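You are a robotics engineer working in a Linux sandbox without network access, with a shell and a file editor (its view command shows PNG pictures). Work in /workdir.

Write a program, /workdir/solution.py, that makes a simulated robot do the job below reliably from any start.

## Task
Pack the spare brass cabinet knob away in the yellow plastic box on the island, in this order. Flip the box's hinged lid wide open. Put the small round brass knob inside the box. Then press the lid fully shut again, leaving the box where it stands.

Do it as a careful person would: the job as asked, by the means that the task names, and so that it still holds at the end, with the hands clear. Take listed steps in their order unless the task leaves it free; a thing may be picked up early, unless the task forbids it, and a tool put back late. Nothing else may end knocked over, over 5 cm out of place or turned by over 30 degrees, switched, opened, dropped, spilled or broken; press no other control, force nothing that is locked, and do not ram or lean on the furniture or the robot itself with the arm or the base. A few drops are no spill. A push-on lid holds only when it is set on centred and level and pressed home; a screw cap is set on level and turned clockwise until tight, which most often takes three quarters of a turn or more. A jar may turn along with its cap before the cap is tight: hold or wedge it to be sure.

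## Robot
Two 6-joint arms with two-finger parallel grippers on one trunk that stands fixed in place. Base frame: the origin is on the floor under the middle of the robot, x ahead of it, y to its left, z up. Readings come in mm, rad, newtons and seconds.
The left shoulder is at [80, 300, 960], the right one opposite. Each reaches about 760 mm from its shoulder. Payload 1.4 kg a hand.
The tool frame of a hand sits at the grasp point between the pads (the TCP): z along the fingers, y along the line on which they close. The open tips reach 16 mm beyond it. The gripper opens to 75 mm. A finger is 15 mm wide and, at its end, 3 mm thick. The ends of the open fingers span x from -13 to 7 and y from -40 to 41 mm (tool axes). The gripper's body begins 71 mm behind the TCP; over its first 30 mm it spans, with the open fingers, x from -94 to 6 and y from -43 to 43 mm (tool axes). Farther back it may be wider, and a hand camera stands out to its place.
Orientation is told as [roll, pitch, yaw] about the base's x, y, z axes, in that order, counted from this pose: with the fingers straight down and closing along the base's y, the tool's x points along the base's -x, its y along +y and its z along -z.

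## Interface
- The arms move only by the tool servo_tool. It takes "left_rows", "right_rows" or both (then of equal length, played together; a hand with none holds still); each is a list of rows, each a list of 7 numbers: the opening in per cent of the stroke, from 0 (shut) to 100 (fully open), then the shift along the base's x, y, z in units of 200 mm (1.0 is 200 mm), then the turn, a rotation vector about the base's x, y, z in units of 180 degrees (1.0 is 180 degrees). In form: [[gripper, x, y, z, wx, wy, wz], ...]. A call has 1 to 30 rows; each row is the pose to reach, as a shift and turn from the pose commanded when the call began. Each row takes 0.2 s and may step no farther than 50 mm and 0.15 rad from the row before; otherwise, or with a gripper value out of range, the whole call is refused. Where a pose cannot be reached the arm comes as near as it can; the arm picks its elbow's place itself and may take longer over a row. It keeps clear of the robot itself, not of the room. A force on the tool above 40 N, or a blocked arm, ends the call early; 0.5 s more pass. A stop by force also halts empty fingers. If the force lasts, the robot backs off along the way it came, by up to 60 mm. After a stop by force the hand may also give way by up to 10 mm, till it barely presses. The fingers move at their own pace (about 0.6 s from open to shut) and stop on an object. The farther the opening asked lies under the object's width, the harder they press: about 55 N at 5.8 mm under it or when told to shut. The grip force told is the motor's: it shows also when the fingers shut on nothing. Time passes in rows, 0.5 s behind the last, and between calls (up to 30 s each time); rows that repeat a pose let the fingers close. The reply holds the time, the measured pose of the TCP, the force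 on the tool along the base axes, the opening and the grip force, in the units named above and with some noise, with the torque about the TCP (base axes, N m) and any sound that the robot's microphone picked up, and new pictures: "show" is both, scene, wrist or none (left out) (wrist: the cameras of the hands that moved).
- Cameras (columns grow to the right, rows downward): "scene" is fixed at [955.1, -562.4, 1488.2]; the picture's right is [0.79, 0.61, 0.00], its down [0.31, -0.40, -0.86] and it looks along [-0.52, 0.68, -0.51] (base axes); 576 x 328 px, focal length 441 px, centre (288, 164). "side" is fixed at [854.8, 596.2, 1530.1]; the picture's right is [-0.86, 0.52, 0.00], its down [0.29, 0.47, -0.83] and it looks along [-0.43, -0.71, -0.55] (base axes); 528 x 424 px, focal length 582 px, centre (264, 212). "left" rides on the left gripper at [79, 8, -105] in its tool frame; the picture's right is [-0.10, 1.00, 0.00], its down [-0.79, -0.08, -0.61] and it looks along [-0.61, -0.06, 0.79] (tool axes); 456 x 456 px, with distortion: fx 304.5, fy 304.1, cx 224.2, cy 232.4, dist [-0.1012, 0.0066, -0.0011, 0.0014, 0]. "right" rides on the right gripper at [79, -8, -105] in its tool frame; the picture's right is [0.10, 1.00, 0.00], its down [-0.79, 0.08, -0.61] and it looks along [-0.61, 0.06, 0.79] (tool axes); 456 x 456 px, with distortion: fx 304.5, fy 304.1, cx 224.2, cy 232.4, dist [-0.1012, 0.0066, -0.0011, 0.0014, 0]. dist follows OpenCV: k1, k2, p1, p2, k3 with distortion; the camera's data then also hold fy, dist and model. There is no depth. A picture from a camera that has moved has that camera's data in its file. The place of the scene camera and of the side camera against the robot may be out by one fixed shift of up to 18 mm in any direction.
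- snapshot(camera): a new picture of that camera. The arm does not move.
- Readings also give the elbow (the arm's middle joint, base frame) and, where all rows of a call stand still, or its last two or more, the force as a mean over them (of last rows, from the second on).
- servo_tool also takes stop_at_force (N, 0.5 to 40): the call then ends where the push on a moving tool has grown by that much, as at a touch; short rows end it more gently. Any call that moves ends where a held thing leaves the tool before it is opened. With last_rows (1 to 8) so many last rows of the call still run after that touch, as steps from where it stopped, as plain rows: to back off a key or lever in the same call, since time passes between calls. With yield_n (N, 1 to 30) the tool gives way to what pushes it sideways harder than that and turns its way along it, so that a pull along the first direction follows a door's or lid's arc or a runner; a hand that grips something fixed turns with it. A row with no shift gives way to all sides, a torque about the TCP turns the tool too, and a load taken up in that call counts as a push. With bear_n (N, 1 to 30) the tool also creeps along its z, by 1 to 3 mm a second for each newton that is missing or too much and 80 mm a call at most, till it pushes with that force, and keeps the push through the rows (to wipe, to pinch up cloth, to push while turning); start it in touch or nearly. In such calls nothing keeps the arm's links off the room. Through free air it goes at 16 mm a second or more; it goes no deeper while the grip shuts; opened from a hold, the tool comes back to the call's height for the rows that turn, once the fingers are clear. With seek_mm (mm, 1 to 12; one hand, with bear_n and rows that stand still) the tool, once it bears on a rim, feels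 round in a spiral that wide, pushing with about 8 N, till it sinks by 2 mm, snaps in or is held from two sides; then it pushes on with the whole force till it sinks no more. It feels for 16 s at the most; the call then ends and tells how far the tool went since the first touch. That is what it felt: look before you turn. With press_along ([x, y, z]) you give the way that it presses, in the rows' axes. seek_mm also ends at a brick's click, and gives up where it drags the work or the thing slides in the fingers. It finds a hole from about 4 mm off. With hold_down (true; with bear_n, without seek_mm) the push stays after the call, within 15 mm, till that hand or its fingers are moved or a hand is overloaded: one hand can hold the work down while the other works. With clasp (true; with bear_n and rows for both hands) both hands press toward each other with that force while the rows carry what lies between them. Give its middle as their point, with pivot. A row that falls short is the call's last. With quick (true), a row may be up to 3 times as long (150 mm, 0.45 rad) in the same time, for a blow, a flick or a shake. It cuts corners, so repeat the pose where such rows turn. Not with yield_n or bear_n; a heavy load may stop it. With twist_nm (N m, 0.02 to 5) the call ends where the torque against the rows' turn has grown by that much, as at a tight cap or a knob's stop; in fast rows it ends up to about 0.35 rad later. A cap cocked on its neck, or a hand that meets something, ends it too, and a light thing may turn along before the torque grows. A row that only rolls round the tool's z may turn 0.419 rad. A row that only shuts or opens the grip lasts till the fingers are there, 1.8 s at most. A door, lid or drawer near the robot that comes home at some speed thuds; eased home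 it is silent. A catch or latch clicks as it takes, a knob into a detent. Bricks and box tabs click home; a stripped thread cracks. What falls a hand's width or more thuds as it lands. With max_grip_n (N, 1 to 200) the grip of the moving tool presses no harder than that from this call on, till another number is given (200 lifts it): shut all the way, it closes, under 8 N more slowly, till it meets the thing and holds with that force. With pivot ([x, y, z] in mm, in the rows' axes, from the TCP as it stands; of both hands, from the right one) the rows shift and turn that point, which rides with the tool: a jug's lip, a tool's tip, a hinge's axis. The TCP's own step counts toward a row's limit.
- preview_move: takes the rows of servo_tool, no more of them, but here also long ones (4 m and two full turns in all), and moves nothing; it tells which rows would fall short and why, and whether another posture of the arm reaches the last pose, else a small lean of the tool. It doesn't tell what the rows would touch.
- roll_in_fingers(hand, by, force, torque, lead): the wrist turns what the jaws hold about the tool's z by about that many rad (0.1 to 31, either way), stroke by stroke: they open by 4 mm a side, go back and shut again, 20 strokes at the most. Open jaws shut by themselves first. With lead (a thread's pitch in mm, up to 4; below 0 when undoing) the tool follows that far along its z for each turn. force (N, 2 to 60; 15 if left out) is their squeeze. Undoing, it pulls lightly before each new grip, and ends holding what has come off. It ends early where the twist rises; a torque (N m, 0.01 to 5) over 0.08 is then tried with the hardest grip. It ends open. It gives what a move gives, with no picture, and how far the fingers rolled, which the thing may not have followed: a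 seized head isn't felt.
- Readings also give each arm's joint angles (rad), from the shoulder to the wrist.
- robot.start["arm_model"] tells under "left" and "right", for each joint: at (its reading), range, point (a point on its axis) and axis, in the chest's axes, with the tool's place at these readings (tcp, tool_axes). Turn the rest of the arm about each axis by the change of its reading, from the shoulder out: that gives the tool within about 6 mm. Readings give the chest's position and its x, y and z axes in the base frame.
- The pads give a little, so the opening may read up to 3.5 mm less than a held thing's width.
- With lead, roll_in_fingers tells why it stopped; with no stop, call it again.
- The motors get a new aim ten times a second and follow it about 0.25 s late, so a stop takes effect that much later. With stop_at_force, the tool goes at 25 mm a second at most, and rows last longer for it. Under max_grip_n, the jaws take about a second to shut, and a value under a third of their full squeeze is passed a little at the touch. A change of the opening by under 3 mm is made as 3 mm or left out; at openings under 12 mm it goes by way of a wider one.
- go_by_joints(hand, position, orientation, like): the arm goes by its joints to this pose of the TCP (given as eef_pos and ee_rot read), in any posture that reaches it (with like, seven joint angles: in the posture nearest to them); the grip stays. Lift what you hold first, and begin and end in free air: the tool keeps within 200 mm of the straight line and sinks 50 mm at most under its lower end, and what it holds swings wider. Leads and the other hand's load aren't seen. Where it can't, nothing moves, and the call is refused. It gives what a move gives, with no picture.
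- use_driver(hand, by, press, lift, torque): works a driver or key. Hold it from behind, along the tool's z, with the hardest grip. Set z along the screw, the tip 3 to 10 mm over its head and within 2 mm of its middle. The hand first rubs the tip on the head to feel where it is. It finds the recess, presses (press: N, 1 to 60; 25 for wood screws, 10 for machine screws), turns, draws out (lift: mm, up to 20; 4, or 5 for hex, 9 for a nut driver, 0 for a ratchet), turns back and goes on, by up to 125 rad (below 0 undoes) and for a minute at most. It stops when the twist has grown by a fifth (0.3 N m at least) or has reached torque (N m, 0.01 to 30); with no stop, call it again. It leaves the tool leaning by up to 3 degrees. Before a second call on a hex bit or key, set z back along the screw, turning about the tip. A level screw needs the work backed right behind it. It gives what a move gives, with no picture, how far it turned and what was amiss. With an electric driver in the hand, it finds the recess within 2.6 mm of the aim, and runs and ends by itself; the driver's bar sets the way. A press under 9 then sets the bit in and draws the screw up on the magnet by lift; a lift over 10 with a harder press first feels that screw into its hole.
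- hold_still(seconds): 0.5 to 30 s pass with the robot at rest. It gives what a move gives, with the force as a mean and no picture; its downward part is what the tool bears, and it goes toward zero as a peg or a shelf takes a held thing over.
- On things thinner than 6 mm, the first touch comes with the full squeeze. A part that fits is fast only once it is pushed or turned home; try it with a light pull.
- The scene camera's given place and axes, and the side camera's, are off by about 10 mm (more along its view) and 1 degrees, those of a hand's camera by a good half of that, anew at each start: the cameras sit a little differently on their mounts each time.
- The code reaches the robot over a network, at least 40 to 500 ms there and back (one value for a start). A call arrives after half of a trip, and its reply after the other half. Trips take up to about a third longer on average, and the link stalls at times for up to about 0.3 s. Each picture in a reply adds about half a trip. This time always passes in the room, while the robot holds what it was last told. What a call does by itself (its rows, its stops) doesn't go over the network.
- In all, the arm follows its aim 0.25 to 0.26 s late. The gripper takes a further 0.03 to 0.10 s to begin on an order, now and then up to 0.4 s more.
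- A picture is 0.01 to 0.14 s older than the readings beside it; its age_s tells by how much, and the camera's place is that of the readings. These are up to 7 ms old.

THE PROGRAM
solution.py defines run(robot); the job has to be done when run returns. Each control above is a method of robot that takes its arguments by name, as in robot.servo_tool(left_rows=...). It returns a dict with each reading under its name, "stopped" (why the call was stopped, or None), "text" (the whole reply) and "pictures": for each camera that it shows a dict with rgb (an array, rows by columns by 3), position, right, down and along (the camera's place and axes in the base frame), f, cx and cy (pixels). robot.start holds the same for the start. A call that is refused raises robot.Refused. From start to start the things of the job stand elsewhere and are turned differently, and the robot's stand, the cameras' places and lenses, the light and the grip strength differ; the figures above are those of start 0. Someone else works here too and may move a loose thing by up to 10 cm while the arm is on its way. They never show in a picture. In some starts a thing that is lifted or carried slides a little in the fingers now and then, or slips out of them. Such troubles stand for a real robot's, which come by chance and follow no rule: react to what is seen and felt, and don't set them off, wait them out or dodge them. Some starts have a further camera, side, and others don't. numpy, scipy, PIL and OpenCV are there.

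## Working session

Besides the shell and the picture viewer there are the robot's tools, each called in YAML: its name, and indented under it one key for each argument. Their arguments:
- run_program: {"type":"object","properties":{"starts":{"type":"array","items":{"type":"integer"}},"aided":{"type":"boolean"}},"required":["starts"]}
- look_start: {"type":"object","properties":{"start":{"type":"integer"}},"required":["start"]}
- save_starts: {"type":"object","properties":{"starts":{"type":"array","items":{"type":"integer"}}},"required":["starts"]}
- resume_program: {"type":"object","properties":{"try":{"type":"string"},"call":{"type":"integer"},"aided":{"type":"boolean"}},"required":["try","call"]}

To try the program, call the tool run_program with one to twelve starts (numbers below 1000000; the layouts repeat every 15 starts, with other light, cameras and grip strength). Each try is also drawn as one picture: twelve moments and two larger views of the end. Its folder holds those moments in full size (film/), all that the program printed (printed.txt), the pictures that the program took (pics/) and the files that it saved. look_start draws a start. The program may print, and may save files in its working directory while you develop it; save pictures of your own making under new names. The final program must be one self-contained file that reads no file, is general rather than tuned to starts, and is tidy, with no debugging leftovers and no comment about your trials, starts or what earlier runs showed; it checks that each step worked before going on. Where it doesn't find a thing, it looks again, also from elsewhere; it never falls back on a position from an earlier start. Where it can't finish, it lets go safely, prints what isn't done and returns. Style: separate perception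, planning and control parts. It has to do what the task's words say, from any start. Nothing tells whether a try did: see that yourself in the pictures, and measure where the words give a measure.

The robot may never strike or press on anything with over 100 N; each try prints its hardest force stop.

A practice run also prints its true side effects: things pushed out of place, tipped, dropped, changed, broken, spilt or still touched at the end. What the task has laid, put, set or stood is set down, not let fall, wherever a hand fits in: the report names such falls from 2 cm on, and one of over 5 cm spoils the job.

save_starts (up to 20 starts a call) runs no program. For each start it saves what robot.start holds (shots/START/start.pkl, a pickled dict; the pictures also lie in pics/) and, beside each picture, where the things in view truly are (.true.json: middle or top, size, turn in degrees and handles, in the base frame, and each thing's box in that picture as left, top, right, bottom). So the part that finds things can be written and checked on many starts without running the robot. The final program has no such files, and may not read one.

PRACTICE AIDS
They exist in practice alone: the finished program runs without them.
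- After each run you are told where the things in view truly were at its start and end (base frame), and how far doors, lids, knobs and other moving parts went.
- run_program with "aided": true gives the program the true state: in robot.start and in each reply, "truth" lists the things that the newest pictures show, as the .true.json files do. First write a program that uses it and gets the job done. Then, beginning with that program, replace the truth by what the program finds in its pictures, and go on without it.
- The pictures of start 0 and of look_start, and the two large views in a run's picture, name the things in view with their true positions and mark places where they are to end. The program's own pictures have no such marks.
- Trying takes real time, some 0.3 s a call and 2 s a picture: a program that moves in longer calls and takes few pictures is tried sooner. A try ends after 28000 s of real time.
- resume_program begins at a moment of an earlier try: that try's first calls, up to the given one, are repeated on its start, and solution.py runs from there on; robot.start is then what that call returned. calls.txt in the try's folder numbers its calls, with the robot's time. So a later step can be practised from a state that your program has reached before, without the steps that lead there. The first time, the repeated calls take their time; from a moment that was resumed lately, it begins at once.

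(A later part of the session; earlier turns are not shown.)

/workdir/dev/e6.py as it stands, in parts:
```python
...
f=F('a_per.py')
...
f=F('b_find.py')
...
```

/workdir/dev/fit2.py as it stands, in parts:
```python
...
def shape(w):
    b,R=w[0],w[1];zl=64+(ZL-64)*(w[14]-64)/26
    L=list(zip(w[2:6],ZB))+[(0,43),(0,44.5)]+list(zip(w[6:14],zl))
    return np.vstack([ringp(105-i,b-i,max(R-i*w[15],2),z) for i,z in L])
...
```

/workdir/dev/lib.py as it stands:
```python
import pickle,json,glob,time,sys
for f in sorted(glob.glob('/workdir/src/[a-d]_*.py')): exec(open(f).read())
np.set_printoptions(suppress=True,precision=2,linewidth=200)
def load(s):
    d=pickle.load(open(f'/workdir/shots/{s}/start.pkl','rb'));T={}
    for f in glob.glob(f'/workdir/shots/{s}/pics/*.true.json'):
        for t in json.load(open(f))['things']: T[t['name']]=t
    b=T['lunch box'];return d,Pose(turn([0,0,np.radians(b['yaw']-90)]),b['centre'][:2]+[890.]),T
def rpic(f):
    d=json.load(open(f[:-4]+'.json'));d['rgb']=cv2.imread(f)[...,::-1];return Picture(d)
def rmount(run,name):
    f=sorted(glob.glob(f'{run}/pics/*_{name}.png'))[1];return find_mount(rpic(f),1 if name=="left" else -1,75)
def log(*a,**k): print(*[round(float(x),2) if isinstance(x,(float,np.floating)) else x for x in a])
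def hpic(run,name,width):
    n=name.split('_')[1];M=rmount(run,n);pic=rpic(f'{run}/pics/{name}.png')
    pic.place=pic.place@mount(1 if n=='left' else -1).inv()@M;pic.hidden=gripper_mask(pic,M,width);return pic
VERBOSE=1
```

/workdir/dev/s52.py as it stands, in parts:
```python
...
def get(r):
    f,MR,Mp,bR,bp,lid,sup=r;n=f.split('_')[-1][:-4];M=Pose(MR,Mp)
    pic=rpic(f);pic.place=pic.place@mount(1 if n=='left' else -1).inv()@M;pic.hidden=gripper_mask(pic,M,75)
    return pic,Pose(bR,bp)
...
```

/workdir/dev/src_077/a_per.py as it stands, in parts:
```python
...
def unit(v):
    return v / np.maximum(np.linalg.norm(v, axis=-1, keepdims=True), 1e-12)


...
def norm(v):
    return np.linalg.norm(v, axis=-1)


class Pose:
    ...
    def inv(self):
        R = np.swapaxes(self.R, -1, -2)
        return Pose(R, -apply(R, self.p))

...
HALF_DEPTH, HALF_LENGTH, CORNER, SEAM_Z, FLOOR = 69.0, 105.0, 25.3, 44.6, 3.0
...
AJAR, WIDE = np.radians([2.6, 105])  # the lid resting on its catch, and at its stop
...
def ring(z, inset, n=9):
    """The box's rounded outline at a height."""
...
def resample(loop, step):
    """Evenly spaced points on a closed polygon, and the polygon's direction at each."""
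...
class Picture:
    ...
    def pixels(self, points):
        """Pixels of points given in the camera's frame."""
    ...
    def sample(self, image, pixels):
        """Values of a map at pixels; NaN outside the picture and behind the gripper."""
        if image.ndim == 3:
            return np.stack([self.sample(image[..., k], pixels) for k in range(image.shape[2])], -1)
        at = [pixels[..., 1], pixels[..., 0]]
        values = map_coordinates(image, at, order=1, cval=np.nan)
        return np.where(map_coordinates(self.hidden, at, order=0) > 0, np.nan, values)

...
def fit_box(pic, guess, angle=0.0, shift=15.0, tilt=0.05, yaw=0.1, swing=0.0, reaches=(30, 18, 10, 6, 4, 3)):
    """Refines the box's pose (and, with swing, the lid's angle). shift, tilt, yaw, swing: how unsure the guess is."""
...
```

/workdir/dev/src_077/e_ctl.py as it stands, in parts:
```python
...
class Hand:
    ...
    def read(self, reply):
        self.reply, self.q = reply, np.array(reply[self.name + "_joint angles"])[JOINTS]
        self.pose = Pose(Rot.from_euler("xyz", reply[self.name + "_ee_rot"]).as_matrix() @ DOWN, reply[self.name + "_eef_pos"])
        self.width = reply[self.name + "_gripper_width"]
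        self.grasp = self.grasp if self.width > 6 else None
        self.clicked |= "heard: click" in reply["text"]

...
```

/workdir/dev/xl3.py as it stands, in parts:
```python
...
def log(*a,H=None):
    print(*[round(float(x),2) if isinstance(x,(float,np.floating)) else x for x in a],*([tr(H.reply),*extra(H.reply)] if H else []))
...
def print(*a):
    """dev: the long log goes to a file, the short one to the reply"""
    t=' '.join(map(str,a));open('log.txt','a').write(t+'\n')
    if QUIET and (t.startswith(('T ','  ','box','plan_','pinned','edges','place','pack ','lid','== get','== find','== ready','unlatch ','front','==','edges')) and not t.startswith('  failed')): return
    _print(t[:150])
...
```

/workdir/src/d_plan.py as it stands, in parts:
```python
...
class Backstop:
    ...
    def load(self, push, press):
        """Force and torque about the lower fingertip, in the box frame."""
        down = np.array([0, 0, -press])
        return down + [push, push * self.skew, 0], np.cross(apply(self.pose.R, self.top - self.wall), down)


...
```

View /workdir/dev/m1.png

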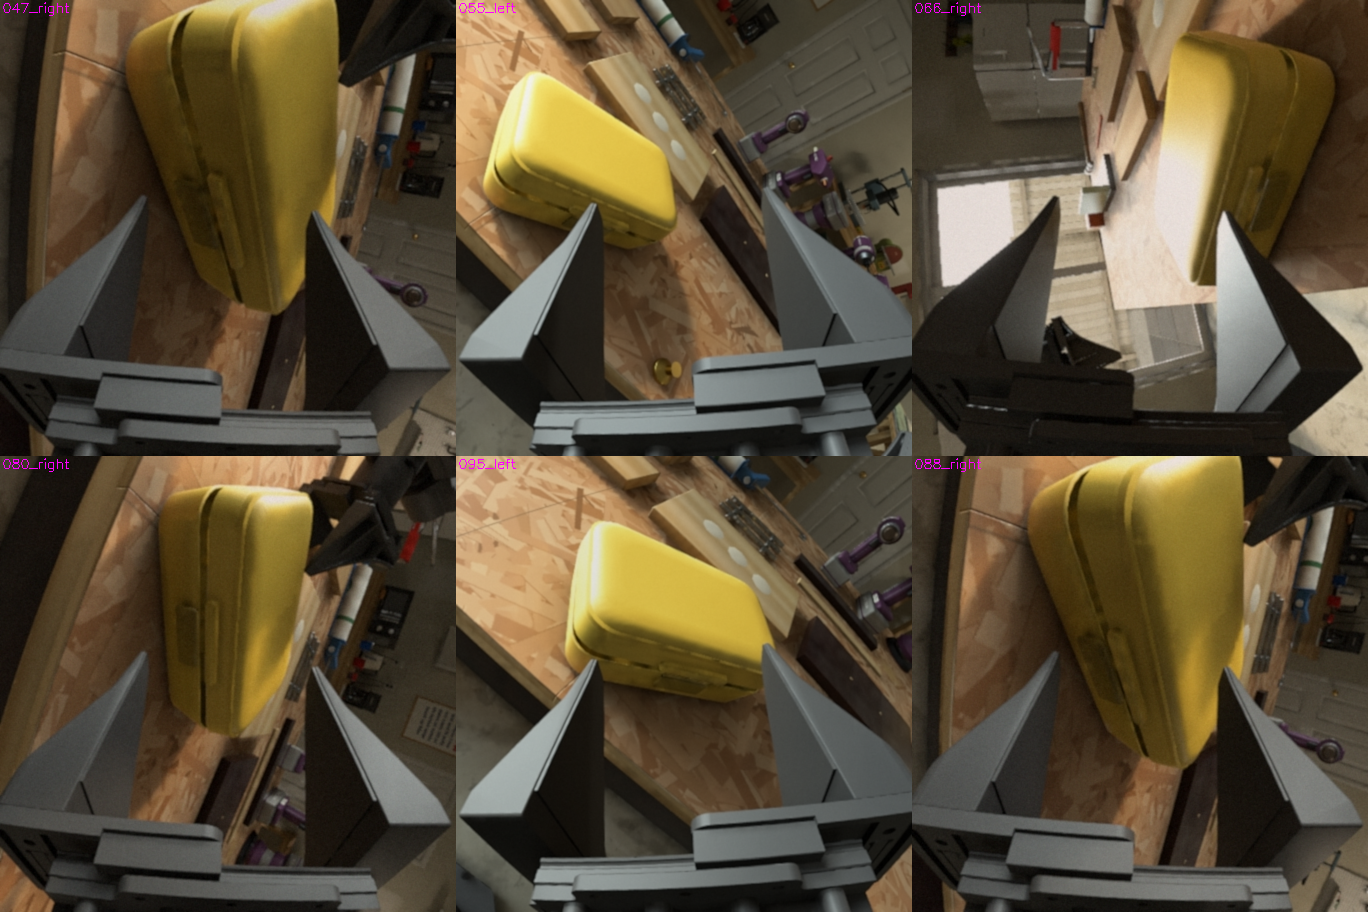

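View /workdir/dev/m.png

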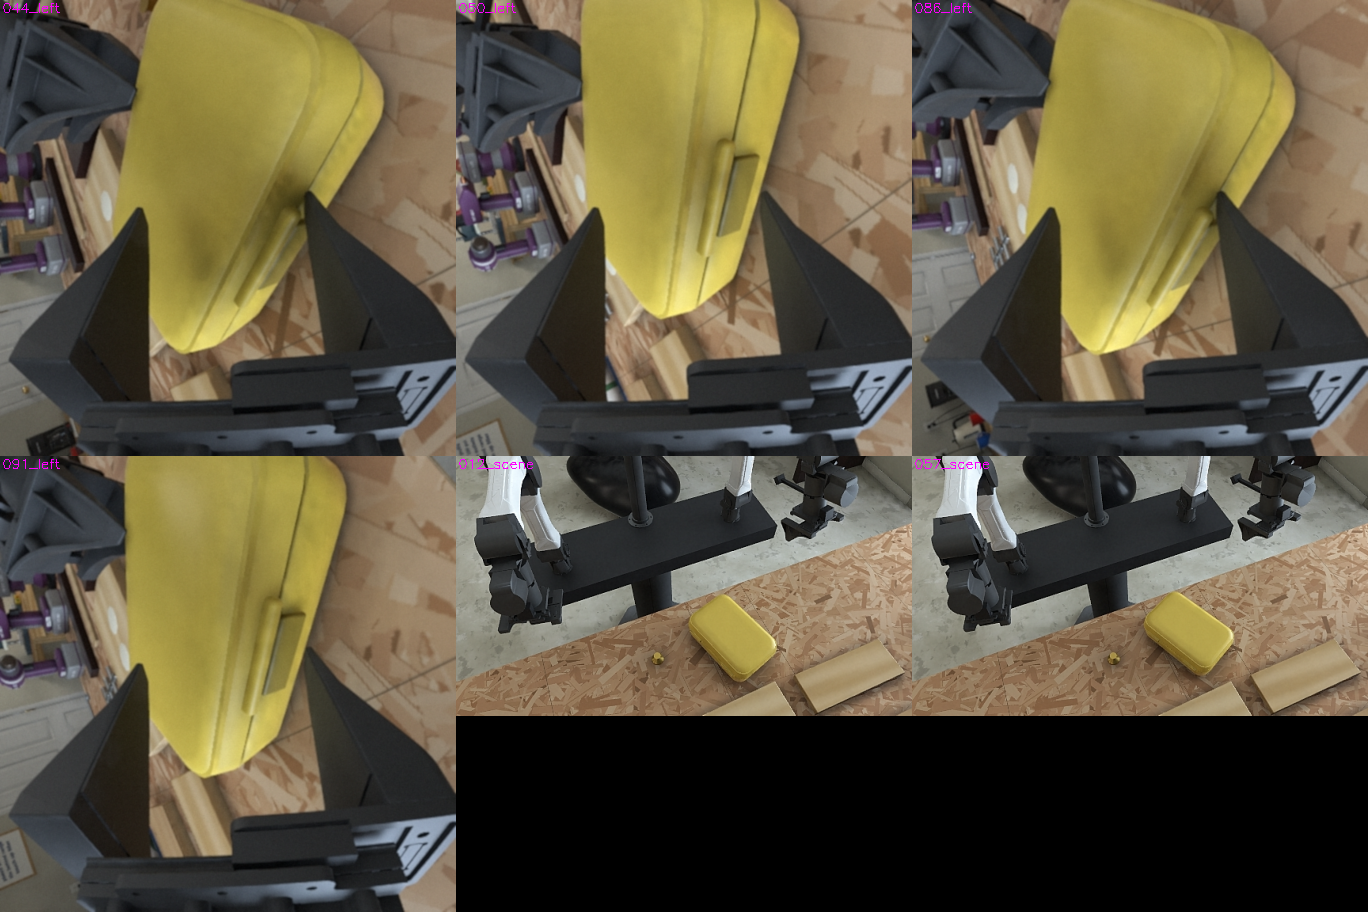

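```bash
cd /workdir; cat > dev/s61.py <<'E'
import glob,re,numpy as np
rows=[]
for d in sorted(glob.glob('/workdir/runs/07[1-9]_start*')+glob.glob('/workdir/runs/066_start*')+glob.glob('/workdir/runs/08*_start*')):
    try: L=open(d+'/log.txt').read().splitlines();T=open(d+'/trace.txt').read().splitlines()
    except: continue
    s=int(d.split('start')[1]);way=None;prev=None;tw=[]
    for i,l in enumerate(T[:-1]):
        if ' n25 ' in l and ' l n25' in l and ' r n25' in T[i+1] and l.split()[0]==T[i+1].split()[0]: tw.append((l,T[i+1]))
    k=0
    for l in L:
        if l.startswith('unlatch'): way=l.split()[1:]
        m=re.search(r'\|box (-?\d+),(-?\d+),-?\d+ (-?\d+)d.*lid (-?[\d.]+)',l)
        if l.startswith('  miss'): prev=(np.array(m.groups(),float),l.split('|')[0])
        if l.startswith('pried') and prev:
            now=np.array(m.groups(),float);dd=now-prev[0]
            g=''
            if k<len(tw): g=' | '.join(re.search(r'goal-pose (\[.*?\])',x)[1] if 'goal-pose' in x else '' for x in tw[k])
            k+=1
            rows.append((s%15,s,way,l.split()[1],dd[:3],now[3]>1,prev[1].strip(),g));prev=None
for r in sorted(rows,key=lambda r:r[:2]): print(r[0],r[1],*r[2][:2],r[2][-1],r[3],r[4].astype(int),'ok' if r[5] else 'FAIL',r[6],r[7])
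E
python3 dev/s61.py; cat dev/s55.py
```

```text
0 30 left 1 0 19 [0 0 0] ok miss [-0.1  0.8 -1.6] 21.0 13.0 [ 1.6  2.2 -1.5] | [ 0.4 -1.4  6.5]
0 30 left 1 0 19 [0 1 0] ok miss [-0.2  1.2 -1.7] 21.0 13.0 [ 1.5  1.8 -1.5] | [-1.1 -0.7  7. ]
0 30 left 1 0 19 [0 0 0] ok miss [-0.1  0.9 -1.6] 21.0 13.0 [ 2.3  1.8 -3. ] | [-0.2  0.4  6.3]
0 30 left 1 0 19 [0 0 0] ok miss [ 0.3  1.  -1.2] 21.0 13.0 [ 2.8  2.4 -0.7] | [ 0.7 -1.9  7. ]
0 45 left 1 0 19 [0 0 0] ok miss [ 0.7  1.6 -2. ] 21.0 13.0 [2.9 2.2 1.9] | [ 0.2 -1.7  6.5]
0 60 left 1 0 19 [-10   3   5] FAIL miss [-0.2  1.2 -1.9] 21.0 13.0 [6.8 2.5 9.6] | [ 3.7 -3.6  8.5]
0 60 left 1 0 22 [0 0 0] ok miss [ 0.3  1.3 -1.7] 21.0 13.0 [0.8 1.1 0.6] | [ 3.5 -3.9  7.7]
0 90 left 1 44.0 19 [0 0 0] ok miss [ 0.   0.7 -1.9] 21.0 13.0 [2.7 3.3 0.1] | [-0.8 -0.2  7.7]
0 120 left 1 44.0 19 [0 0 0] ok miss [ 0.3  1.4 -2.2] 21.0 13.0 [2.8 2.1 2.1] | [ 0.4 -1.1  7. ]
0 120 left 1 44.0 19 [0 0 0] ok miss [ 0.3  1.6 -1.9] 21.0 13.0 [3.2 1.4 1.2] | [-0.8 -0.   7.6]
1 46 right 1 0 19 [-1  0  0] ok miss [ 0.9  0.4 -0.2] 21.0 13.0 [-2.1 -0.7 -0.1] | [-0.4  0.6  3.9]
1 61 right 1 0 19 [ 0 -1  1] ok miss [-0.6  0.4 -0.8] 21.0 13.0 [-2.7 -1.  -1.4] | [-1.6  1.   3.9]
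1 76 right 1 36.0 19 [0 0 1] ok miss [0.3 0.4 0.1] 21.0 13.0 [-2.8 -1.5 -0.8] | [-0.7  0.5  3.1]
1 121 right 1 36.0 19 [-1 -1  0] ok miss [-0.5  0.9 -0.8] 21.0 13.0 [-2.6 -1.4 -0.4] | [-1.8  1.8  4.4]
2 47 left 1 0 19 [0 0 0] ok miss [ 0.   1.  -1.1] 21.0 13.0 [ 5.1  1.7 -6.2] | [ 0.2 -0.4  1. ]
2 62 left 1 0 19 [ 0 -1  0] ok miss [ 0.  1. -2.] 21.0 13.0 [ 5.6  1.3 -5.3] | [ 0.7 -1.1  1.4]
2 77 left 1 36.0 19 [-1  0  1] FAIL miss [ 0.3  0.9 -0.6] 21.0 13.0 [ 7.1  3.  10.8] | [ 1.8 -1.7  1.2]
2 77 left 1 36.0 22 [ 0 -2 -1] ok miss [ 0.1  1.6 -0.5] 21.0 13.0 [ 2.7  1.6 -5.2] | [ 4.  -1.6  1.2]
2 122 left 1 44.0 19 [ 1 -1 -1] ok miss [ 0.9  0.9 -0.9] 21.0 13.0 [ 4.9  1.9 -7.1] | [ 0.7 -0.8  0.6]
3 18 left 1 0 19 [-1  0  0] ok miss [ 0.5  0.1 -0.9] 21.0 25.0 [ 0.5 -0.7  4.4] | [-1.1 -1.6 -0.9]
3 63 left 1 0 19 [0 2 0] ok miss [-0.1  0.3 -0.7] 21.0 26.5 [5.1 3.3 3.7] | [-1.3 -2.2 -1.2]
3 78 left 1 44.0 19 [0 1 0] ok miss [ 0.7  0.8 -0.3] 21.0 26.5 [1.7 0.  3.2] | [-0.3 -1.1 -0.4]
3 123 left 1 44.0 19 [0 1 1] ok miss [0.6 0.7 0.4] 21.0 26.5 [2.2 0.9 5.8] | [-1.8 -2.  -0.4]
4 34 left 1 0 19 [-4  7  0] ok miss [ 0.2  1.2 -1.8] 21.0 13.0 [11.9  5.8  9.4] | [ 3.4 -5.4  1.2]
4 49 left 1 0 19 [-4  9  3] ok miss [ 0.4  0.2 -0.9] 21.0 13.0 [8.4 4.8 4.4] | [ 2.3 -4.7  1.5]
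4 64 left 1 0 19 [-5  6  1] ok miss [-0.1  1.  -0.5] 21.0 13.0 [15.7  6.   7.2] | [ 5.2 -5.5 -0.4]
4 109 left 1 44.0 19 [-6  4 -1] ok miss [ 0.6  1.2 -0.6] 21.0 13.0 [11.2  6.7  7.1] | [ 4.3 -6.1 -0.5]
4 124 left 1 44.0 19 [-3  3  2] ok miss [-0.3  1.4 -1.6] 21.0 13.0 [1.8 1.9 5.8] | [ 3.7 -2.9  3.5]
5 50 right -1 0 19 [-3 -1 -1] ok miss [ 0.3  0.1 -1.2] 21.0 13.0 [ 0.9 -0.8  4.8] | [ 1.4 -1.5  6. ]
5 65 right -1 0 19 [-4  0 -3] ok miss [0.7 1.  0.3] 21.0 13.0 [ 0.6 -1.5  5. ] | [ 1.9 -2.9  4.8]
5 65 right -1 0 19 [-4  0 -3] ok miss [ 1.  -0.5 -1.3] 21.0 13.0 [ 0.2 -2.1  4.9] | [ 1.9 -2.3  3.3]
5 80 right -1 44.0 19 [-10  -5  -1] ok miss [ 0.5  1.1 -1.1] 21.0 13.0 [6.4 2.9 4.3] | [ 5.3 -6.2  7.2]
5 125 right -1 36.0 19 [-11  -8  -1] ok miss [ 0.3  0.8 -1.5] 21.0 13.0 [6.4 5.2 2.8] | [ 5.1 -4.1  5.3]
6 66 left 1 0 19 [-2  1  2] ok miss [ 1.6  0.6 -0.8] 21.0 13.0 [5.3 3.9 1.5] | [-0.4 -0.1  1.9]
6 66 left 1 44.0 19 [-1  0  1] ok miss [ 2.4  0.2 -0.6] 21.0 13.0 [5.9 4.1 2.2] | [-0.2 -0.8  2.2]
6 81 left 1 44.0 19 [-9  4  7] FAIL miss [ 0.3  1.  -1.2] 21.0 13.0 [9.2 3.9 9.6] | [ 0.4 -2.7  3.5]
6 81 left 1 44.0 22 [-12   7  11] FAIL miss [ 0.7  0.9 -1.2] 21.0 13.0 [10.6  3.9  9.3] | [-1.9 -7.8  3.1]
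6 81 left 1 44.0 19 [-4  2  2] FAIL miss [ 0.3  0.6 -1.4] 21.0 13.0 [10.   5.3  9.4] | [ -8.  -10.2   1.7]
6 81 left 1 44.0 22 [-3  1  0] FAIL miss [ 0.5 -0.3 -2.1] 21.0 13.0 [ 3.3  3.4 11. ] | [ 3.4 -1.8  4.7]
6 81 left 1 44.0 25 [-8  5 -3] ok miss [ 0.3  0.6 -0.9] 21.0 13.0 [ 1.3  0.8 10. ] | [ 5.3 -3.1  4.6]
6 126 left 1 44.0 19 [-11   6   9] FAIL miss [ 0.2  1.  -1.8] 21.0 13.0 [10.6  4.2 10.1] | [ 0.8 -4.4  3. ]
6 126 left 1 44.0 19 [-14   5   9] FAIL miss [ 0.1  1.2 -1.8] 21.0 13.0 [11.2  3.7 12.1] | [ 2.4 -4.6  5.4]
6 126 left 1 36.0 19 [-14   6   7] FAIL miss [ 0.1  1.2 -1.6] 21.0 13.0 [ 8.4  0.7 11.4] | [ 3.  -5.6  4.1]
6 126 left 1 44.0 19 [-15   4   8] FAIL miss [ 0.2  1.1 -1.4] 21.0 13.0 [ 8.2  1.9 10.1] | [ 4.4 -6.6  4.2]
6 126 left 1 44.0 19 [-12   3   5] FAIL miss [ 0.1  0.8 -1.5] 21.0 13.0 [ 4.6  1.2 12.7] | [ 5.2 -4.2  5.9]
6 126 left 1 44.0 19 [-10   1   4] FAIL miss [ 0.3 -0.1 -1.6] 21.0 13.0 [ 6.4  4.5 12.6] | [ 3.7 -3.2  5.3]
6 126 left 1 44.0 22 [-10   4  -1] ok miss [ 0.3  1.1 -1.5] 21.0 13.0 [-0.   7.4 -0.5] | [11.1 -5.3  3.7]
7 37 left 1 0 19 [-1  0  0] ok miss [ 0.4  1.3 -1. ] 21.0 13.0 [1.1 1.6 1.9] | [-0.5  0.1  4.3]
7 37 left 1 0 19 [-1  0  0] ok miss [-0.3  1.1 -1.9] 21.0 13.0 [0.4 1.  2.4] | [-0.8 -0.6  4.2]
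7 52 left 1 0 19 [-9  1  5] FAIL miss [-0.1  0.9 -1.7] 21.0 13.0 [ 6.7  4.9 11.8] | [ 2.7 -3.8  4.3]
7 52 left 1 0 22 [0 0 0] ok miss [ 0.4  0.9 -1.8] 21.0 13.0 [1.  1.7 2.6] | [ 2.5 -4.1  3.2]
7 67 left 1 0 19 [0 1 0] ok miss [ 1.5  0.8 -1.4] 21.0 13.0 [0.9 1.8 5.6] | [ 3.1 -2.5  6.4]
7 82 left 1 36.0 19 [0 0 0] ok miss [ 0.4  0.7 -0.8] 21.0 13.0 [-0.2 -0.5  1.1] | [ 1.2 -1.1  8.6]
7 127 left 1 44.0 19 [0 0 0] ok miss [ 0.7  0.5 -1.7] 21.0 13.0 [-0.2  0.4  2.6] | [ 3.5 -1.6  6.3]
8 38 right -1 0 19 [ 0 -1  0] ok miss [0.1 0.1 0.8] 21.0 25.0 [1.1 0.7 1.2] | [ 0.8 -0.4  7.8]
8 68 right -1 0 19 [-1 -2 -1] ok miss [0.6 1.  0.8] 21.0 23.5 [0.4 1.7 1.2] | [ 0.8 -0.6  6.8]
8 83 right -1 36.0 19 [ 0 -3 -1] ok miss [ 1.1  0.9 -1.5] 21.0 23.5 [0.5 1.  0. ] | [-0.8 -1.7  5.9]
8 83 right -1 36.0 19 [ 0 -1 -1] ok miss [0.5 0.1 1.1] 21.0 22.0 [ 0.   0.8 -0.3] | [ 1.  -0.6  7.1]
8 113 right -1 44.0 19 [-1 -1  0] ok miss [ 1.5  0.4 -1.8] 21.0 23.5 [2.1 0.4 3.4] | [ 0.3 -1.2  4.9]
8 128 right -1 36.0 19 [-1 -4 -4] FAIL miss [0.4 1.1 0.5] 21.0 25.0 [-1.6  1.4 -0.6] | [ 4.9  0.9 12.5]
8 128 right -1 44.0 19 [-1 -2 -2] ok miss [ 1.   0.2 -1.5] 21.0 19.0 [-0.   1.  -1.2] | [-2.1 -0.3  4.5]
9 69 right -1 0 19 [0 0 0] ok miss [ 0.1  1.  -0.9] 21.0 13.0 [2.2 1.  0.6] | [-0.3  1.4 -1.8]
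9 84 right -1 36.0 19 [0 0 0] ok miss [ 0.8 -0.9 -0.7] 21.0 13.0 [4.1 0.9 0.4] | [ 0.4  1.2 -2. ]
9 114 right -1 36.0 19 [0 1 0] ok miss [ 0.3  0.1 -1.5] 21.0 13.0 [3.1 0.6 1.7] | [-0.2  0.5 -3.2]
9 129 right -1 36.0 19 [ 2  2 -1] ok miss [ 0.7  0.8 -1.3] 21.0 13.0 [ 0.2 -1.5  3. ] | [-0.4 -1.7 -3.6]
10 55 right -1 0 19 [ 1  2 -1] ok miss [-0.2 -0.7 -1. ] 17.0 5.5 
10 70 right -1 0 19 [ 0  1 -1] ok miss [1.1 0.8 0. ] 17.0 5.5 [-0.1 -0.5 -3.6] | [-1.3 -1.3 -2.6]
10 100 right -1 44.0 19 [0 0 0] ok miss [-0.5  1.  -0.6] 17.0 5.5 [ 0.4 -0.6 -3.8] | [ 0.   0.6 -2.5]
10 100 right -1 44.0 19 [ 1  1 -1] ok miss [-0.4  1.2 -0.3] 17.0 5.5 [-0.6 -0.1 -3.9] | [-0.9 -0.4 -3. ]
10 115 right -1 44.0 19 [ 1  1 -1] ok miss [ 0.5 -0.9 -1.5] 17.0 5.5 [-0.2 -0.7 -2.8] | [-0.2 -0.  -1.6]
11 41 left 1 0 19 [-1  0  0] ok miss [0.4 1.4 0.5] 21.0 20.5 [4.9 1.1 0.9] | [-0.4 -0.7  3.9]
11 56 left 1 0 19 [-1  0  1] ok miss [0.  1.3 0.2] 21.0 22.0 [6.6 1.9 1.5] | [-0.3 -0.9  2.2]
11 71 left 1 0 19 [-1  1  1] FAIL miss [-0.3  3.1  2.6] 21.0 22.0 [ 5.9  0.5 -0.6] | [ 0.7 -2.3  2.8]
11 71 left 1 0 22 [-2  0  1] ok miss [-0.1  0.9  0.6] 21.0 22.0 
11 101 left 1 54.0 19 [-1  0  1] ok miss [0.3 0.3 0.5] 21.0 22.0 [2.2 0.  0.4] | [-2.6 -0.1  2.2]
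11 116 left 1 54.0 19 [0 0 0] ok miss [0.  0.9 0. ] 21.0 20.5 [3.3 0.7 1.7] | [-3.   0.4  3. ]
12 27 right -1 0 19 [1 0 0] ok miss [-0.   0.3  1. ] 21.0 20.5 [-0.1  0.7  3.5] | [ 7.6 -1.2 -6.5]
12 57 right -1 0 19 [0 1 0] ok miss [ 0.3 -0.1  0.8] 21.0 20.5 [-1.   1.2  1.8] | [ 5.1 -0.3 -6.5]
12 72 right -1 0 19 [0 0 0] ok miss [ 1.1  0.6 -0.4] 21.0 20.5 [-0.4  0.7  2.9] | [ 7.6 -0.1 -7. ]
12 102 right -1 36.0 19 [1 0 0] ok miss [ 0.7 -0.1  0.6] 21.0 20.5 [-0.6  0.3  3.5] | [ 5.9  0.4 -8.8]
13 43 left 1 0 19 [1 0 0] ok miss [-0.1  0.8 -1.7] 21.0 13.0 [-0.4 -0.6  0.4] | [ 3.2 -1.1  3.8]
13 43 left 1 0 19 [ 1  0 -1] ok miss [ 0.6  0.6 -1.2] 21.0 13.0 [2.1 0.7 1.3] | [ 2.3 -0.8  3.9]
13 43 left 1 0 19 [1 0 0] ok miss [ 0.1  0.2 -1.8] 21.0 13.0 [ 0.4 -0.3  0.4] | [ 1.7 -1.8  3.5]
13 43 left 1 0 19 [ 0 -1  0] ok miss [ 0.1  0.5 -1.7] 21.0 13.0 [ 0.7 -0.4  0.2] | [ 4.3 -2.   3.7]
13 73 left 1 0 19 [0 0 0] ok miss [ 1.4 -0.4 -1.1] 21.0 13.0 [ 1.  -0.4  3.2] | [ 3.4 -1.2  3.4]
13 103 left 1 36.0 19 [1 0 0] ok miss [ 0.3  1.4 -0.9] 21.0 13.0 [ 0.7 -0.1  1.6] | [ 1.9 -2.1  3.4]
13 118 left 1 36.0 19 [ 1 -1  0] ok miss [ 0.3 -0.9 -1.2] 21.0 13.0 [ 0.4 -0.4 -0.6] | [ 3.1 -2.2  1.4]
14 74 right -1 0 19 [-3 -2 -1] FAIL miss [ 0.3  0.6 -0.3] 21.0 13.0 [3.6 0.7 7. ] | [ 4.3  1.1 11.9]
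14 74 right -1 0 22 [0 0 0] ok miss [ 0.4  1.  -0.4] 21.0 13.0 [3.5 0.6 6. ] | [0.5 0.3 0.3]
14 104 right -1 44.0 19 [0 0 0] ok miss [ 1.1 -1.3 -0.7] 21.0 13.0 [ 1.2 -1.   6.1] | [0.  1.5 1.2]
14 119 right -1 44.0 19 [-1  0  0] ok miss [ 0.2  1.3 -0.7] 21.0 13.0 [ 1.  -0.   5.3] | [0.3 1.3 3. ]
exec(open('/workdir/dev/s52.py').read().split('P,D=resample')[0])
def one(r):
    pic,b=get(r);g=gap_size(pic,b);return np.nan if g is None else g
if __name__=='__main__':
    with Pool(2) as Q: g=np.array(Q.map(one,res))
    aj=np.array([r[5]>1 for r in res]);print(np.isnan(g).sum(),np.sort(g[~aj&np.isfinite(g)])[::-1][:6],np.sort(g[aj&np.isfinite(g)])[:8])
    pic,b=get(res[0]);print(gap_size(pic,b@HALF_TURN),front_vote(pic,b))
```

```bash
cd /workdir; cat dev/s52.py; ls -la dev/gaps.pkl; grep -l "gaps.pkl" dev/*.py; cat dev/s51.py; nproc
```

```text
exec(open('/workdir/dev/lib.py').read())
from multiprocessing import Pool
res=pickle.load(open('dev/gaps.pkl','rb'))
def get(r):
    f,MR,Mp,bR,bp,lid,sup=r;n=f.split('_')[-1][:-4];M=Pose(MR,Mp)
    pic=rpic(f);pic.place=pic.place@mount(1 if n=='left' else -1).inv()@M;pic.hidden=gripper_mask(pic,M,75)
    return pic,Pose(bR,bp)
P,D=resample(ring(SEAM_Z,0,13),1.0);N=np.cross(D,[0,0,1]);k=P[:,0]>35;o=np.argsort(P[k,1]-1e-3*P[k,0]*np.sign(P[k,1]));P,N=P[k][o],N[k][o]
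ZS=np.arange(30,66,0.5)
def one(r):
    pic,b=get(r);X=P[None]*[1,1,0]+ZS[:,None,None]*[0,0,1]
    c=pic.sample(pic.colour,pic.pixels(pic.place.inv()@b@X));eye=b.inv()@pic.place.p-P
    return gap_width(pic,b),c.astype(np.float16),(unit(eye)*N).sum(1),pic.f[0]/norm(eye),unit(eye)[:,2]
if __name__=='__main__':
    with Pool(2) as Q: o=Q.map(one,res)
    pickle.dump((o,P,ZS),open('dev/strips.pkl','wb'))
    g=np.array([np.nan if x[0] is None else x[0] for x in o]);aj=np.array([r[5]>1 for r in res])
    print(np.isnan(g).sum(),np.nanpercentile(g[~aj],[50,90,99,100]),np.nanpercentile(g[aj],[0,1,3,5,10,50]))
    A=[i for i in np.argsort(g) if aj[i]][:16];B=[i for i in np.argsort(-g) if not aj[i]][:16];T=[]
    for i in A+B:
        im=cv2.resize(np.nan_to_num(o[i][1].astype(np.float32))[::-1,:,::-1].astype(np.uint8),None,fx=2,fy=1.6)
        cv2.putText(im,res[i][0][5:].replace('_start','_').replace('/pics/',' ')[:12]+' %.2f'%g[i],(2,12),0,0.42,(255,0,255),1);T.append(im)
    cv2.imwrite('dev/m.png',np.vstack([np.hstack(T[k:k+4]) for k in range(0,32,4)]))
-rw-r--r-- 1 agent agent 408274 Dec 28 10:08 dev/gaps.pkl
dev/s51.py
dev/s52.py
dev/s53.py
exec(open('/workdir/dev/lib.py').read())
import os,re
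from multiprocessing import Pool
def log(*a,**k): pass
def one(run):
    if not os.path.exists(run+'/trace.txt'): return []
    s=int(run.split('start')[1]);d,b0,T=load(s%15);out=[];M={}
    tr=[]
    for l in open(run+'/trace.txt'):
        m=re.search(r'\|box (-?\d+),(-?\d+),(-?\d+) (-?\d+)d.* lid (-?[\d.]+)',l)
        if m: tr.append((float(l.split()[0]),*map(float,m.groups())))
    if not tr: return []
    tr=np.array(tr)
    snaps=[float(l.split()[1]) for l in open(run+'/calls.txt') if 'snapshot' in l]
    pics=[f for f in sorted(glob.glob(run+'/pics/*.png')) if '/000_' not in f]
    if len(snaps)!=len(pics): return []
    last=None
    for t,f in zip(snaps,pics):
        n=f.split('_')[-1][:-4]
        if n not in ('left','right') or t<20: continue
        k=np.searchsorted(tr[:,0],t)-1;_,dx,dy,dz,da,lid=tr[k]
        if not (lid<0.3 or 1.8<lid<3.2) or abs(dz)>3: continue
        b=b0.turned([0,0,np.radians(da)],b0.p).shifted([dx,dy,0])
        j=json.load(open(f[:-4]+'.json'));p=np.array(j['position']);eye=b.inv()@p-[69,0,35]
        if unit(eye)[0]<0.25 or norm(eye)>420: continue
        if last is not None and norm(p-last[0])<6 and abs(lid-last[1])<1: continue
        last=p,lid
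        if n not in M: M[n]=rmount(run,n)
        pic=rpic(f);pic.place=pic.place@mount(1 if n=='left' else -1).inv()@M[n];pic.hidden=gripper_mask(pic,M[n],75)
        fit=fit_box(pic,b,0.0)
        if fit and fit.support>0.45: out.append((f,M[n].R,M[n].p,fit.pose.R,fit.pose.p,lid,fit.support))
    return out
if __name__=='__main__':
    runs=[r for r in sorted(glob.glob('runs/*_start*')) if int(r[5:8])>=58]
    with Pool(2) as P: res=sum(P.map(one,runs,1),[])
    pickle.dump(res,open('dev/gaps.pkl','wb'));print(len(runs),len(res),sum(r[5]>1 for r in res))
2
```

```bash
cd /workdir; cp dev/gaps.pkl dev/gaps_old.pkl; sed -e 's/>=58\]/>=77]/' -e "s/pickle.dump(res,/res=[r for r in pickle.load(open('dev\/gaps_old.pkl','rb')) if int(r[0][5:8])<77]+res;pickle.dump(res,/" dev/s51.py > dev/s51b.py; time python3 dev/s51b.py
cat > dev/s62.py <<'E'
exec(open('/workdir/dev/s52.py').read().split('P,D=resample')[0])
def prof(r):
    pic,box=get(r)
    seam, along = resample(ring(SEAM_Z, 0, 13), 1.0)
    eye, aside = box.inv() @ pic.place.p - seam, np.abs(seam[:, 1])
    square = (unit(eye) * np.cross(along, [0, 0, 1])).sum(1)
    shown = (seam[:, 0] > 10) & (aside > 44) & (square > np.maximum(0.4 * norm(eye) / pic.f[0], 0.25))
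    strip = seam[shown] + np.arange(-9.5, 15.5, 0.5)[:, None, None] * [0, 0, 1]
    light = np.exp(pic.sample(pic.light, pic.pixels(pic.place.inv() @ box @ strip)))
    ok=np.isfinite(light).all(0)
    return light[:,ok],seam[shown][ok]
if __name__=='__main__':
    with Pool(2) as Q: o=Q.map(prof,res)
    pickle.dump(o,open('dev/prof.pkl','wb'))
E
time python3 dev/s62.py
```

```text
20 1753 397
real	1m0.412s
user	1m46.465s
sys	0m7.627s

real	0m17.686s
user	0m28.412s
sys	0m5.365s
```

```bash
cd /workdir; cat > dev/s63.py <<'E'
import pickle,numpy as np,cv2
np.set_printoptions(suppress=True,precision=2,linewidth=200)
res=pickle.load(open('dev/gaps.pkl','rb'));o=pickle.load(open('dev/prof.pkl','rb'))
aj=np.array([r[5]>1 for r in res])
def g(light,seam,xmin=35,amax=103,thr=0.85,n1=7,n2=21,pc=50):
    k=(seam[:,0]>xmin)&(np.abs(seam[:,1])<amax);light=np.ascontiguousarray(light[:,k])
    if light.shape[1]<15: return np.nan
    a,b=(cv2.morphologyEx(light,cv2.MORPH_CLOSE,np.ones((n,1),np.uint8)) for n in (n1,n2))
    return np.percentile(np.maximum(thr-a/b,0).sum(0),pc)*0.5
if __name__=='__main__':
  for kw in [{},dict(pc=70),dict(pc=80),dict(pc=90),dict(thr=0.9),dict(thr=0.9,pc=75),dict(amax=120),dict(amax=120,pc=75),dict(amax=120,pc=85),dict(xmin=10,amax=120,pc=75),dict(thr=0.8,amax=120,pc=85),dict(thr=0.75,amax=120,pc=90),dict(n1=5,thr=0.8,amax=120,pc=80)]:
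    v=np.array([g(*x,**kw) for x in o])
    print(kw,np.isnan(v).sum(),np.sort(v[~aj&np.isfinite(v)])[::-1][:8],np.sort(v[aj&np.isfinite(v)])[:8])
  v=np.array([g(*x) for x in o]);print([(res[i][0][5:],round(v[i],2)) for i in np.argsort(v) if aj[i]][:10])
E
python3 dev/s63.py
```

```text
{} 6 [0.11 0.03 0.   0.   0.   0.   0.   0.  ] [0.   0.   0.   0.   0.05 0.4  0.45 0.47]
{'pc': 70} 6 [0.51 0.22 0.21 0.21 0.21 0.19 0.14 0.12] [0.   0.13 0.18 0.32 0.42 0.64 0.64 0.66]
{'pc': 80} 6 [0.6  0.57 0.43 0.4  0.28 0.27 0.27 0.26] [0.23 0.33 0.44 0.73 0.77 0.8  0.83 0.88]
{'pc': 90} 6 [3.84 1.03 0.78 0.76 0.67 0.64 0.54 0.52] [0.71 0.87 0.92 0.98 1.   1.04 1.06 1.06]
{'thr': 0.9} 6 [0.36 0.23 0.18 0.16 0.16 0.16 0.15 0.15] [0.   0.   0.19 0.21 0.33 0.62 0.75 0.76]
{'thr': 0.9, 'pc': 75} 6 [0.86 0.56 0.54 0.53 0.52 0.5  0.45 0.4 ] [0.23 0.55 0.56 0.93 1.   1.04 1.05 1.09]
{'amax': 120} 4 [0.11 0.03 0.   0.   0.   0.   0.   0.  ] [0.   0.   0.   0.03 0.05 0.4  0.43 0.45]
{'amax': 120, 'pc': 75} 4 [0.54 0.27 0.26 0.26 0.25 0.24 0.18 0.17] [0.   0.21 0.24 0.69 0.75 0.75 0.75 0.77]
{'amax': 120, 'pc': 85} 4 [0.96 0.68 0.62 0.48 0.46 0.35 0.33 0.32] [0.66 0.67 0.78 0.86 0.9  0.92 0.92 0.93]
{'xmin': 10, 'amax': 120, 'pc': 75} 4 [0.54 0.27 0.26 0.26 0.25 0.24 0.18 0.17] [0.   0.21 0.24 0.69 0.75 0.75 0.75 0.77]
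{'thr': 0.8, 'amax': 120, 'pc': 85} 4 [0.66 0.44 0.35 0.29 0.21 0.21 0.14 0.14] [0.4  0.41 0.5  0.58 0.61 0.65 0.66 0.67]
{'thr': 0.75, 'amax': 120, 'pc': 90} 4 [2.79 0.47 0.33 0.3  0.18 0.09 0.08 0.06] [0.2  0.32 0.38 0.43 0.45 0.48 0.49 0.52]
{'n1': 5, 'thr': 0.8, 'amax': 120, 'pc': 80} 4 [0.58 0.46 0.4  0.37 0.35 0.34 0.33 0.33] [0.07 0.1  0.21 0.61 0.67 0.75 0.77 0.79]
[('069_start14/pics/223_left.png', np.float64(0.0)), ('078_start129/pics/100_left.png', np.float64(0.0)), ('078_start129/pics/066_right.png', np.float64(0.0)), ('078_start129/pics/055_left.png', np.float64(0.0)), ('077_start100/pics/053_left.png', np.float64(0.05)), ('078_start129/pics/085_right.png', np.float64(0.4)), ('078_start129/pics/095_left.png', np.float64(0.45)), ('077_start100/pics/050_left.png', np.float64(0.47)), ('076_start100/pics/123_right.png', np.float64(0.5)), ('078_start129/pics/082_right.png', np.float64(0.53))]
```

```bash
cd /workdir; grep -n "def fit_box" -A62 src/a_per.py; cat > dev/s64.py <<'E'
exec(open('/workdir/dev/s63.py').read().split("if __name__")[0])
v=np.array([g(*x,amax=120,pc=80) for x in o]);T=[]
A=[i for i in np.argsort(v) if aj[i]][:12];B=[i for i in np.argsort(-v) if not aj[i]][:12]
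for i in A+B:
    l,s=o[i];k=np.argsort(s[:,1]-1e-3*s[:,0]*np.sign(s[:,1]));l=l[::-1,k];im=np.zeros((50,200),np.uint8);n=min(200,l.shape[1]);im[:,:n]=np.clip(l[:,:n]/np.percentile(l,95)*230,0,255)
    im=cv2.cvtColor(cv2.resize(im,None,fx=2,fy=2),cv2.COLOR_GRAY2BGR);cv2.putText(im,res[i][0][5:].replace('_start','_').replace('/pics/',' ')[:12]+' %.2f'%v[i],(240,12),0,0.42,(255,0,255),1);T.append(im)
cv2.imwrite('dev/m.png',np.vstack([np.hstack(T[k:k+3]) for k in range(0,24,3)]))
E
python3 dev/s64.py
```

```text
293:def fit_box(pic, guess, angle=0.0, shift=15.0, tilt=0.05, yaw=0.1, swing=0.0, reaches=(30, 18, 10, 6, 4, 3)):
294-    """Refines the box's pose (and, with swing, the lid's angle). shift, tilt, yaw, swing: how unsure the guess is."""
295-    sigma = np.array([shift, shift, shift, tilt, tilt, yaw, max(swing, 1e-6)])
296-    x, start, fit = np.zeros(7), pic.place.inv() @ guess, None
297-
298-    def seen(x):
299-        return start @ Pose(turn(x[3:6]), x[:3])
300-
301-    def misses(x):
302-        lid = lid_pose(angle + x[6])
303-        X = seen(x) @ np.where(on_lid[:, None], lid @ P, P)
304-        plane = np.cross(X, np.where(on_lid[:, None], D @ lid.R.T, D) @ seen(x).R.T)
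305-        return pic.f[0] * (plane * rays).sum(1) / np.linalg.norm(plane[:, :2], axis=1)
306-
307-    for reach in reaches:
308-        edges = box_edges(pic, seen(x), angle + x[6], reach)
309-        if edges is None or len(edges[0]) < 12:
310-            return None
311-        P, D, on_lid, rays, tried = edges
312-        for scale in np.array([1, 0.6, 0.4, 0.25, 0.2]) * reach:
313-            r = misses(x)
314-            J = np.stack([(misses(x + 1e-3 * d) - r) / 1e-3 for d in np.diag(sigma)], 1)
315-            w = 0.5 / (1 + (r / scale) ** 2) ** 2 / max(scale, 0.8) ** 2
316-            H = J.T @ (J * w[:, None]) + np.eye(7)
317-            x -= sigma * np.linalg.solve(H, J.T @ (w * r) + x / sigma)
318-        count = int((np.abs(misses(x)) < 1.2).sum())
319-        fit = Fit(pic, pic.place @ seen(x), angle + x[6], count, count / max(tried, 1))
320-    return fit
321-
322-
323-def mount(side):
324-    """The hand camera's nominal place in the tool frame; side is +1 on the left hand, -1 on the right."""
325-    axes = np.array([[-0.097 * side, 0.995, 0], [-0.787, -0.077 * side, -0.612], [-0.609, -0.059 * side, 0.791]])
326-    return Pose(Rot.from_matrix(axes.T).as_matrix(), [79, 7.7 * side, -105])
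327-
328-
329-def finger_edges(width):
330-    """Points and directions along the outlines of both fingers, in the tool frame."""
331-    P, D = resample(FINGER_EDGE, 1.0)
332-    n = int(np.linalg.norm(np.diff(FINGER_EDGE, axis=0), axis=1).sum())
333-    P, D = P[:n] + [0, width / 2, 0], D[:n]
334-    return np.vstack([P, P * [1, -1, 1]]), np.vstack([D, D * [1, -1, 1]])
335-
336-
337-def find_mount(pic, side, width):
338-    """The camera's true place in the tool frame, from the outline of the fingers in its picture."""
339-    (P, D), nominal = finger_edges(width), mount(side)
340-    gx, gy = (cv2.Sobel(np.log(pic.colour + 12), cv2.CV_32F, *d) / 8 for d in ((1, 0), (0, 1)))
341-    X, D = nominal.inv() @ P, D @ nominal.R
342-    normal = search_lines(pic, X, D, 0)[1]
343-    sector = np.round(np.arctan2(normal[:, 1], normal[:, 0]) % np.pi / (np.pi / 12)).astype(int) % 12
344-    edge = np.stack([np.minimum(np.abs(gx * np.cos(a) + gy * np.sin(a)), 0.2).mean(-1) for a in np.arange(12) * np.pi / 12])
345-
346-    def strength(maps, x):
347-        px = pic.pixels(X[None] + x[:, None, :3] + np.cross(x[:, None, 3:] / 300, X[None]))
348-        return map_coordinates(maps, [np.broadcast_to(sector, px.shape[:2]), px[..., 1], px[..., 0]], order=1).mean(1)
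349-
350-    best = np.zeros(6)
351-    for span, n, blur in ((18, 25, 1.5), (2.4, 9, 0.7), (0.6, 7, 0.5)):
352-        grid = np.stack(np.meshgrid(*[np.linspace(-span, span, n)] * 3), -1).reshape(-1, 3)
353-        maps = gaussian_filter(edge, (0, blur, blur))
354-        for trial in (np.c_[grid, 0 * grid], np.linspace(-8, 8, 33)[:, None] * np.eye(6)[5]):
355-            best = (best + trial)[strength(maps, best + trial).argmax()]
```

View /workdir/dev/m.png

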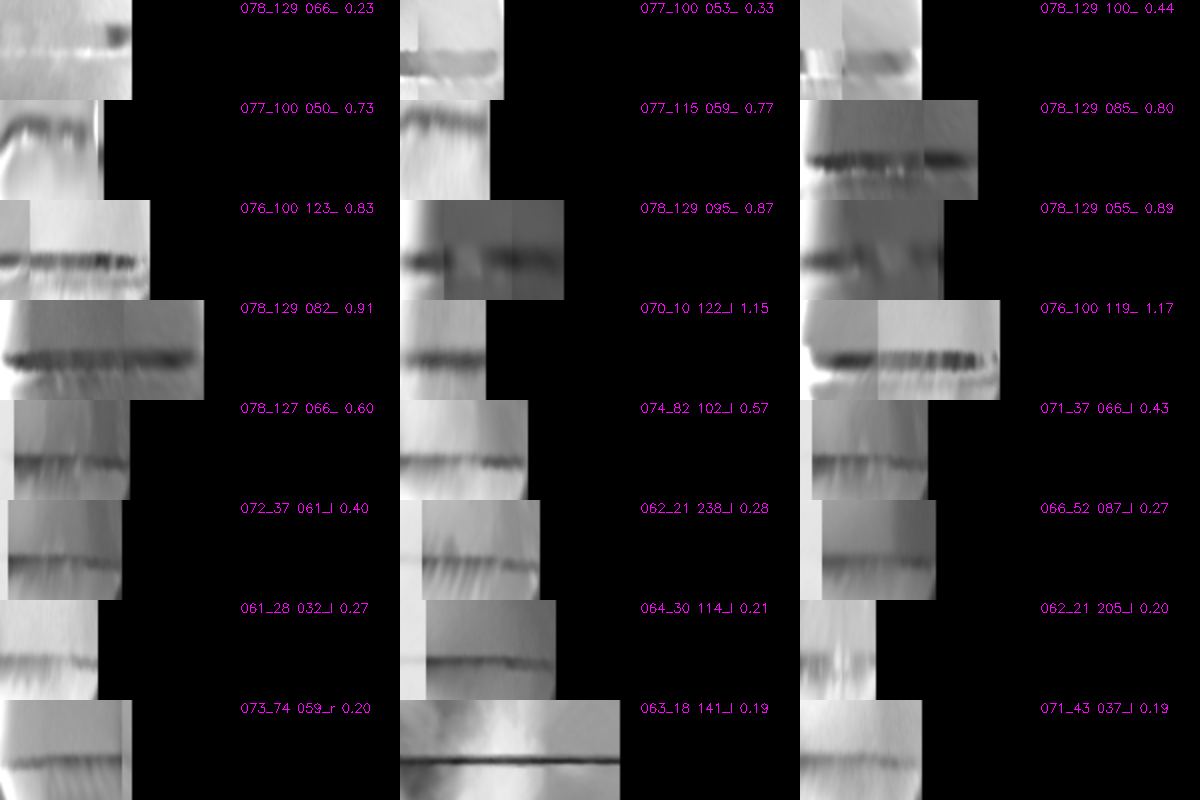

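```bash
cd /workdir; cat > dev/s65.py <<'E'
exec(open('/workdir/dev/s52.py').read().split('P,D=resample')[0])
def one(r):
    pic,b=get(r);out=[]
    for a in (0.0,AJAR):
        f=fit_box(pic,b,a,shift=4,reaches=(10,6,4,3))
        out+=[f.count,f.support] if f else [0,0]
    f=fit_box(pic,b,AJAR/2,shift=4,swing=0.05,reaches=(10,6,4,3))
    return out+([np.degrees(f.angle),f.count,f.support] if f else [np.nan,0,0])
if __name__=='__main__':
    print(AJAR)
    with Pool(2) as Q: o=np.array(Q.map(one,res))
    pickle.dump(o,open('dev/angles.pkl','wb'))
E
time python3 dev/s65.py; cat > dev/s66.py <<'E'
exec(open('/workdir/dev/s63.py').read().split("if __name__")[0])
A=pickle.load(open('dev/angles.pkl','rb'));v=np.array([g(*x) for x in o]);v2=np.array([g(*x,thr=0.8,amax=120,pc=85) for x in o])
a=A[:,4];print('shut',np.sort(a[~aj&np.isfinite(a)])[::-1][:20]);print('ajar',np.sort(a[aj])[:20])
for i in [i for i in np.argsort(v) if aj[i]][:12]: print(res[i][0][5:],round(v[i],2),round(v2[i],2),A[i])
print()
for i in [i for i in np.argsort(-np.nan_to_num(a)) if not aj[i]][:12]: print(res[i][0][5:],round(v[i],2),round(v2[i],2),A[i])
print()
for i in [i for i in np.argsort(-np.nan_to_num(v2)) if not aj[i]][:8]: print(res[i][0][5:],round(v[i],2),round(v2[i],2),A[i])
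E
python3 dev/s66.py
```

```text
0.04537856055185257
Still running in the background as job /tmp/bash_jobs.1000/da0a90576241 (pid 18566).
```

```bash
ps aux | grep python | head; echo $OMP_NUM_THREADS; uptime
```

```text
agent    18597  0.0  0.0   4320  2644 ?        S    11:00   0:00 grep python

 11:00:40 up 13:57,  0 users,  load average: 1.03, 1.65, 1.31
```

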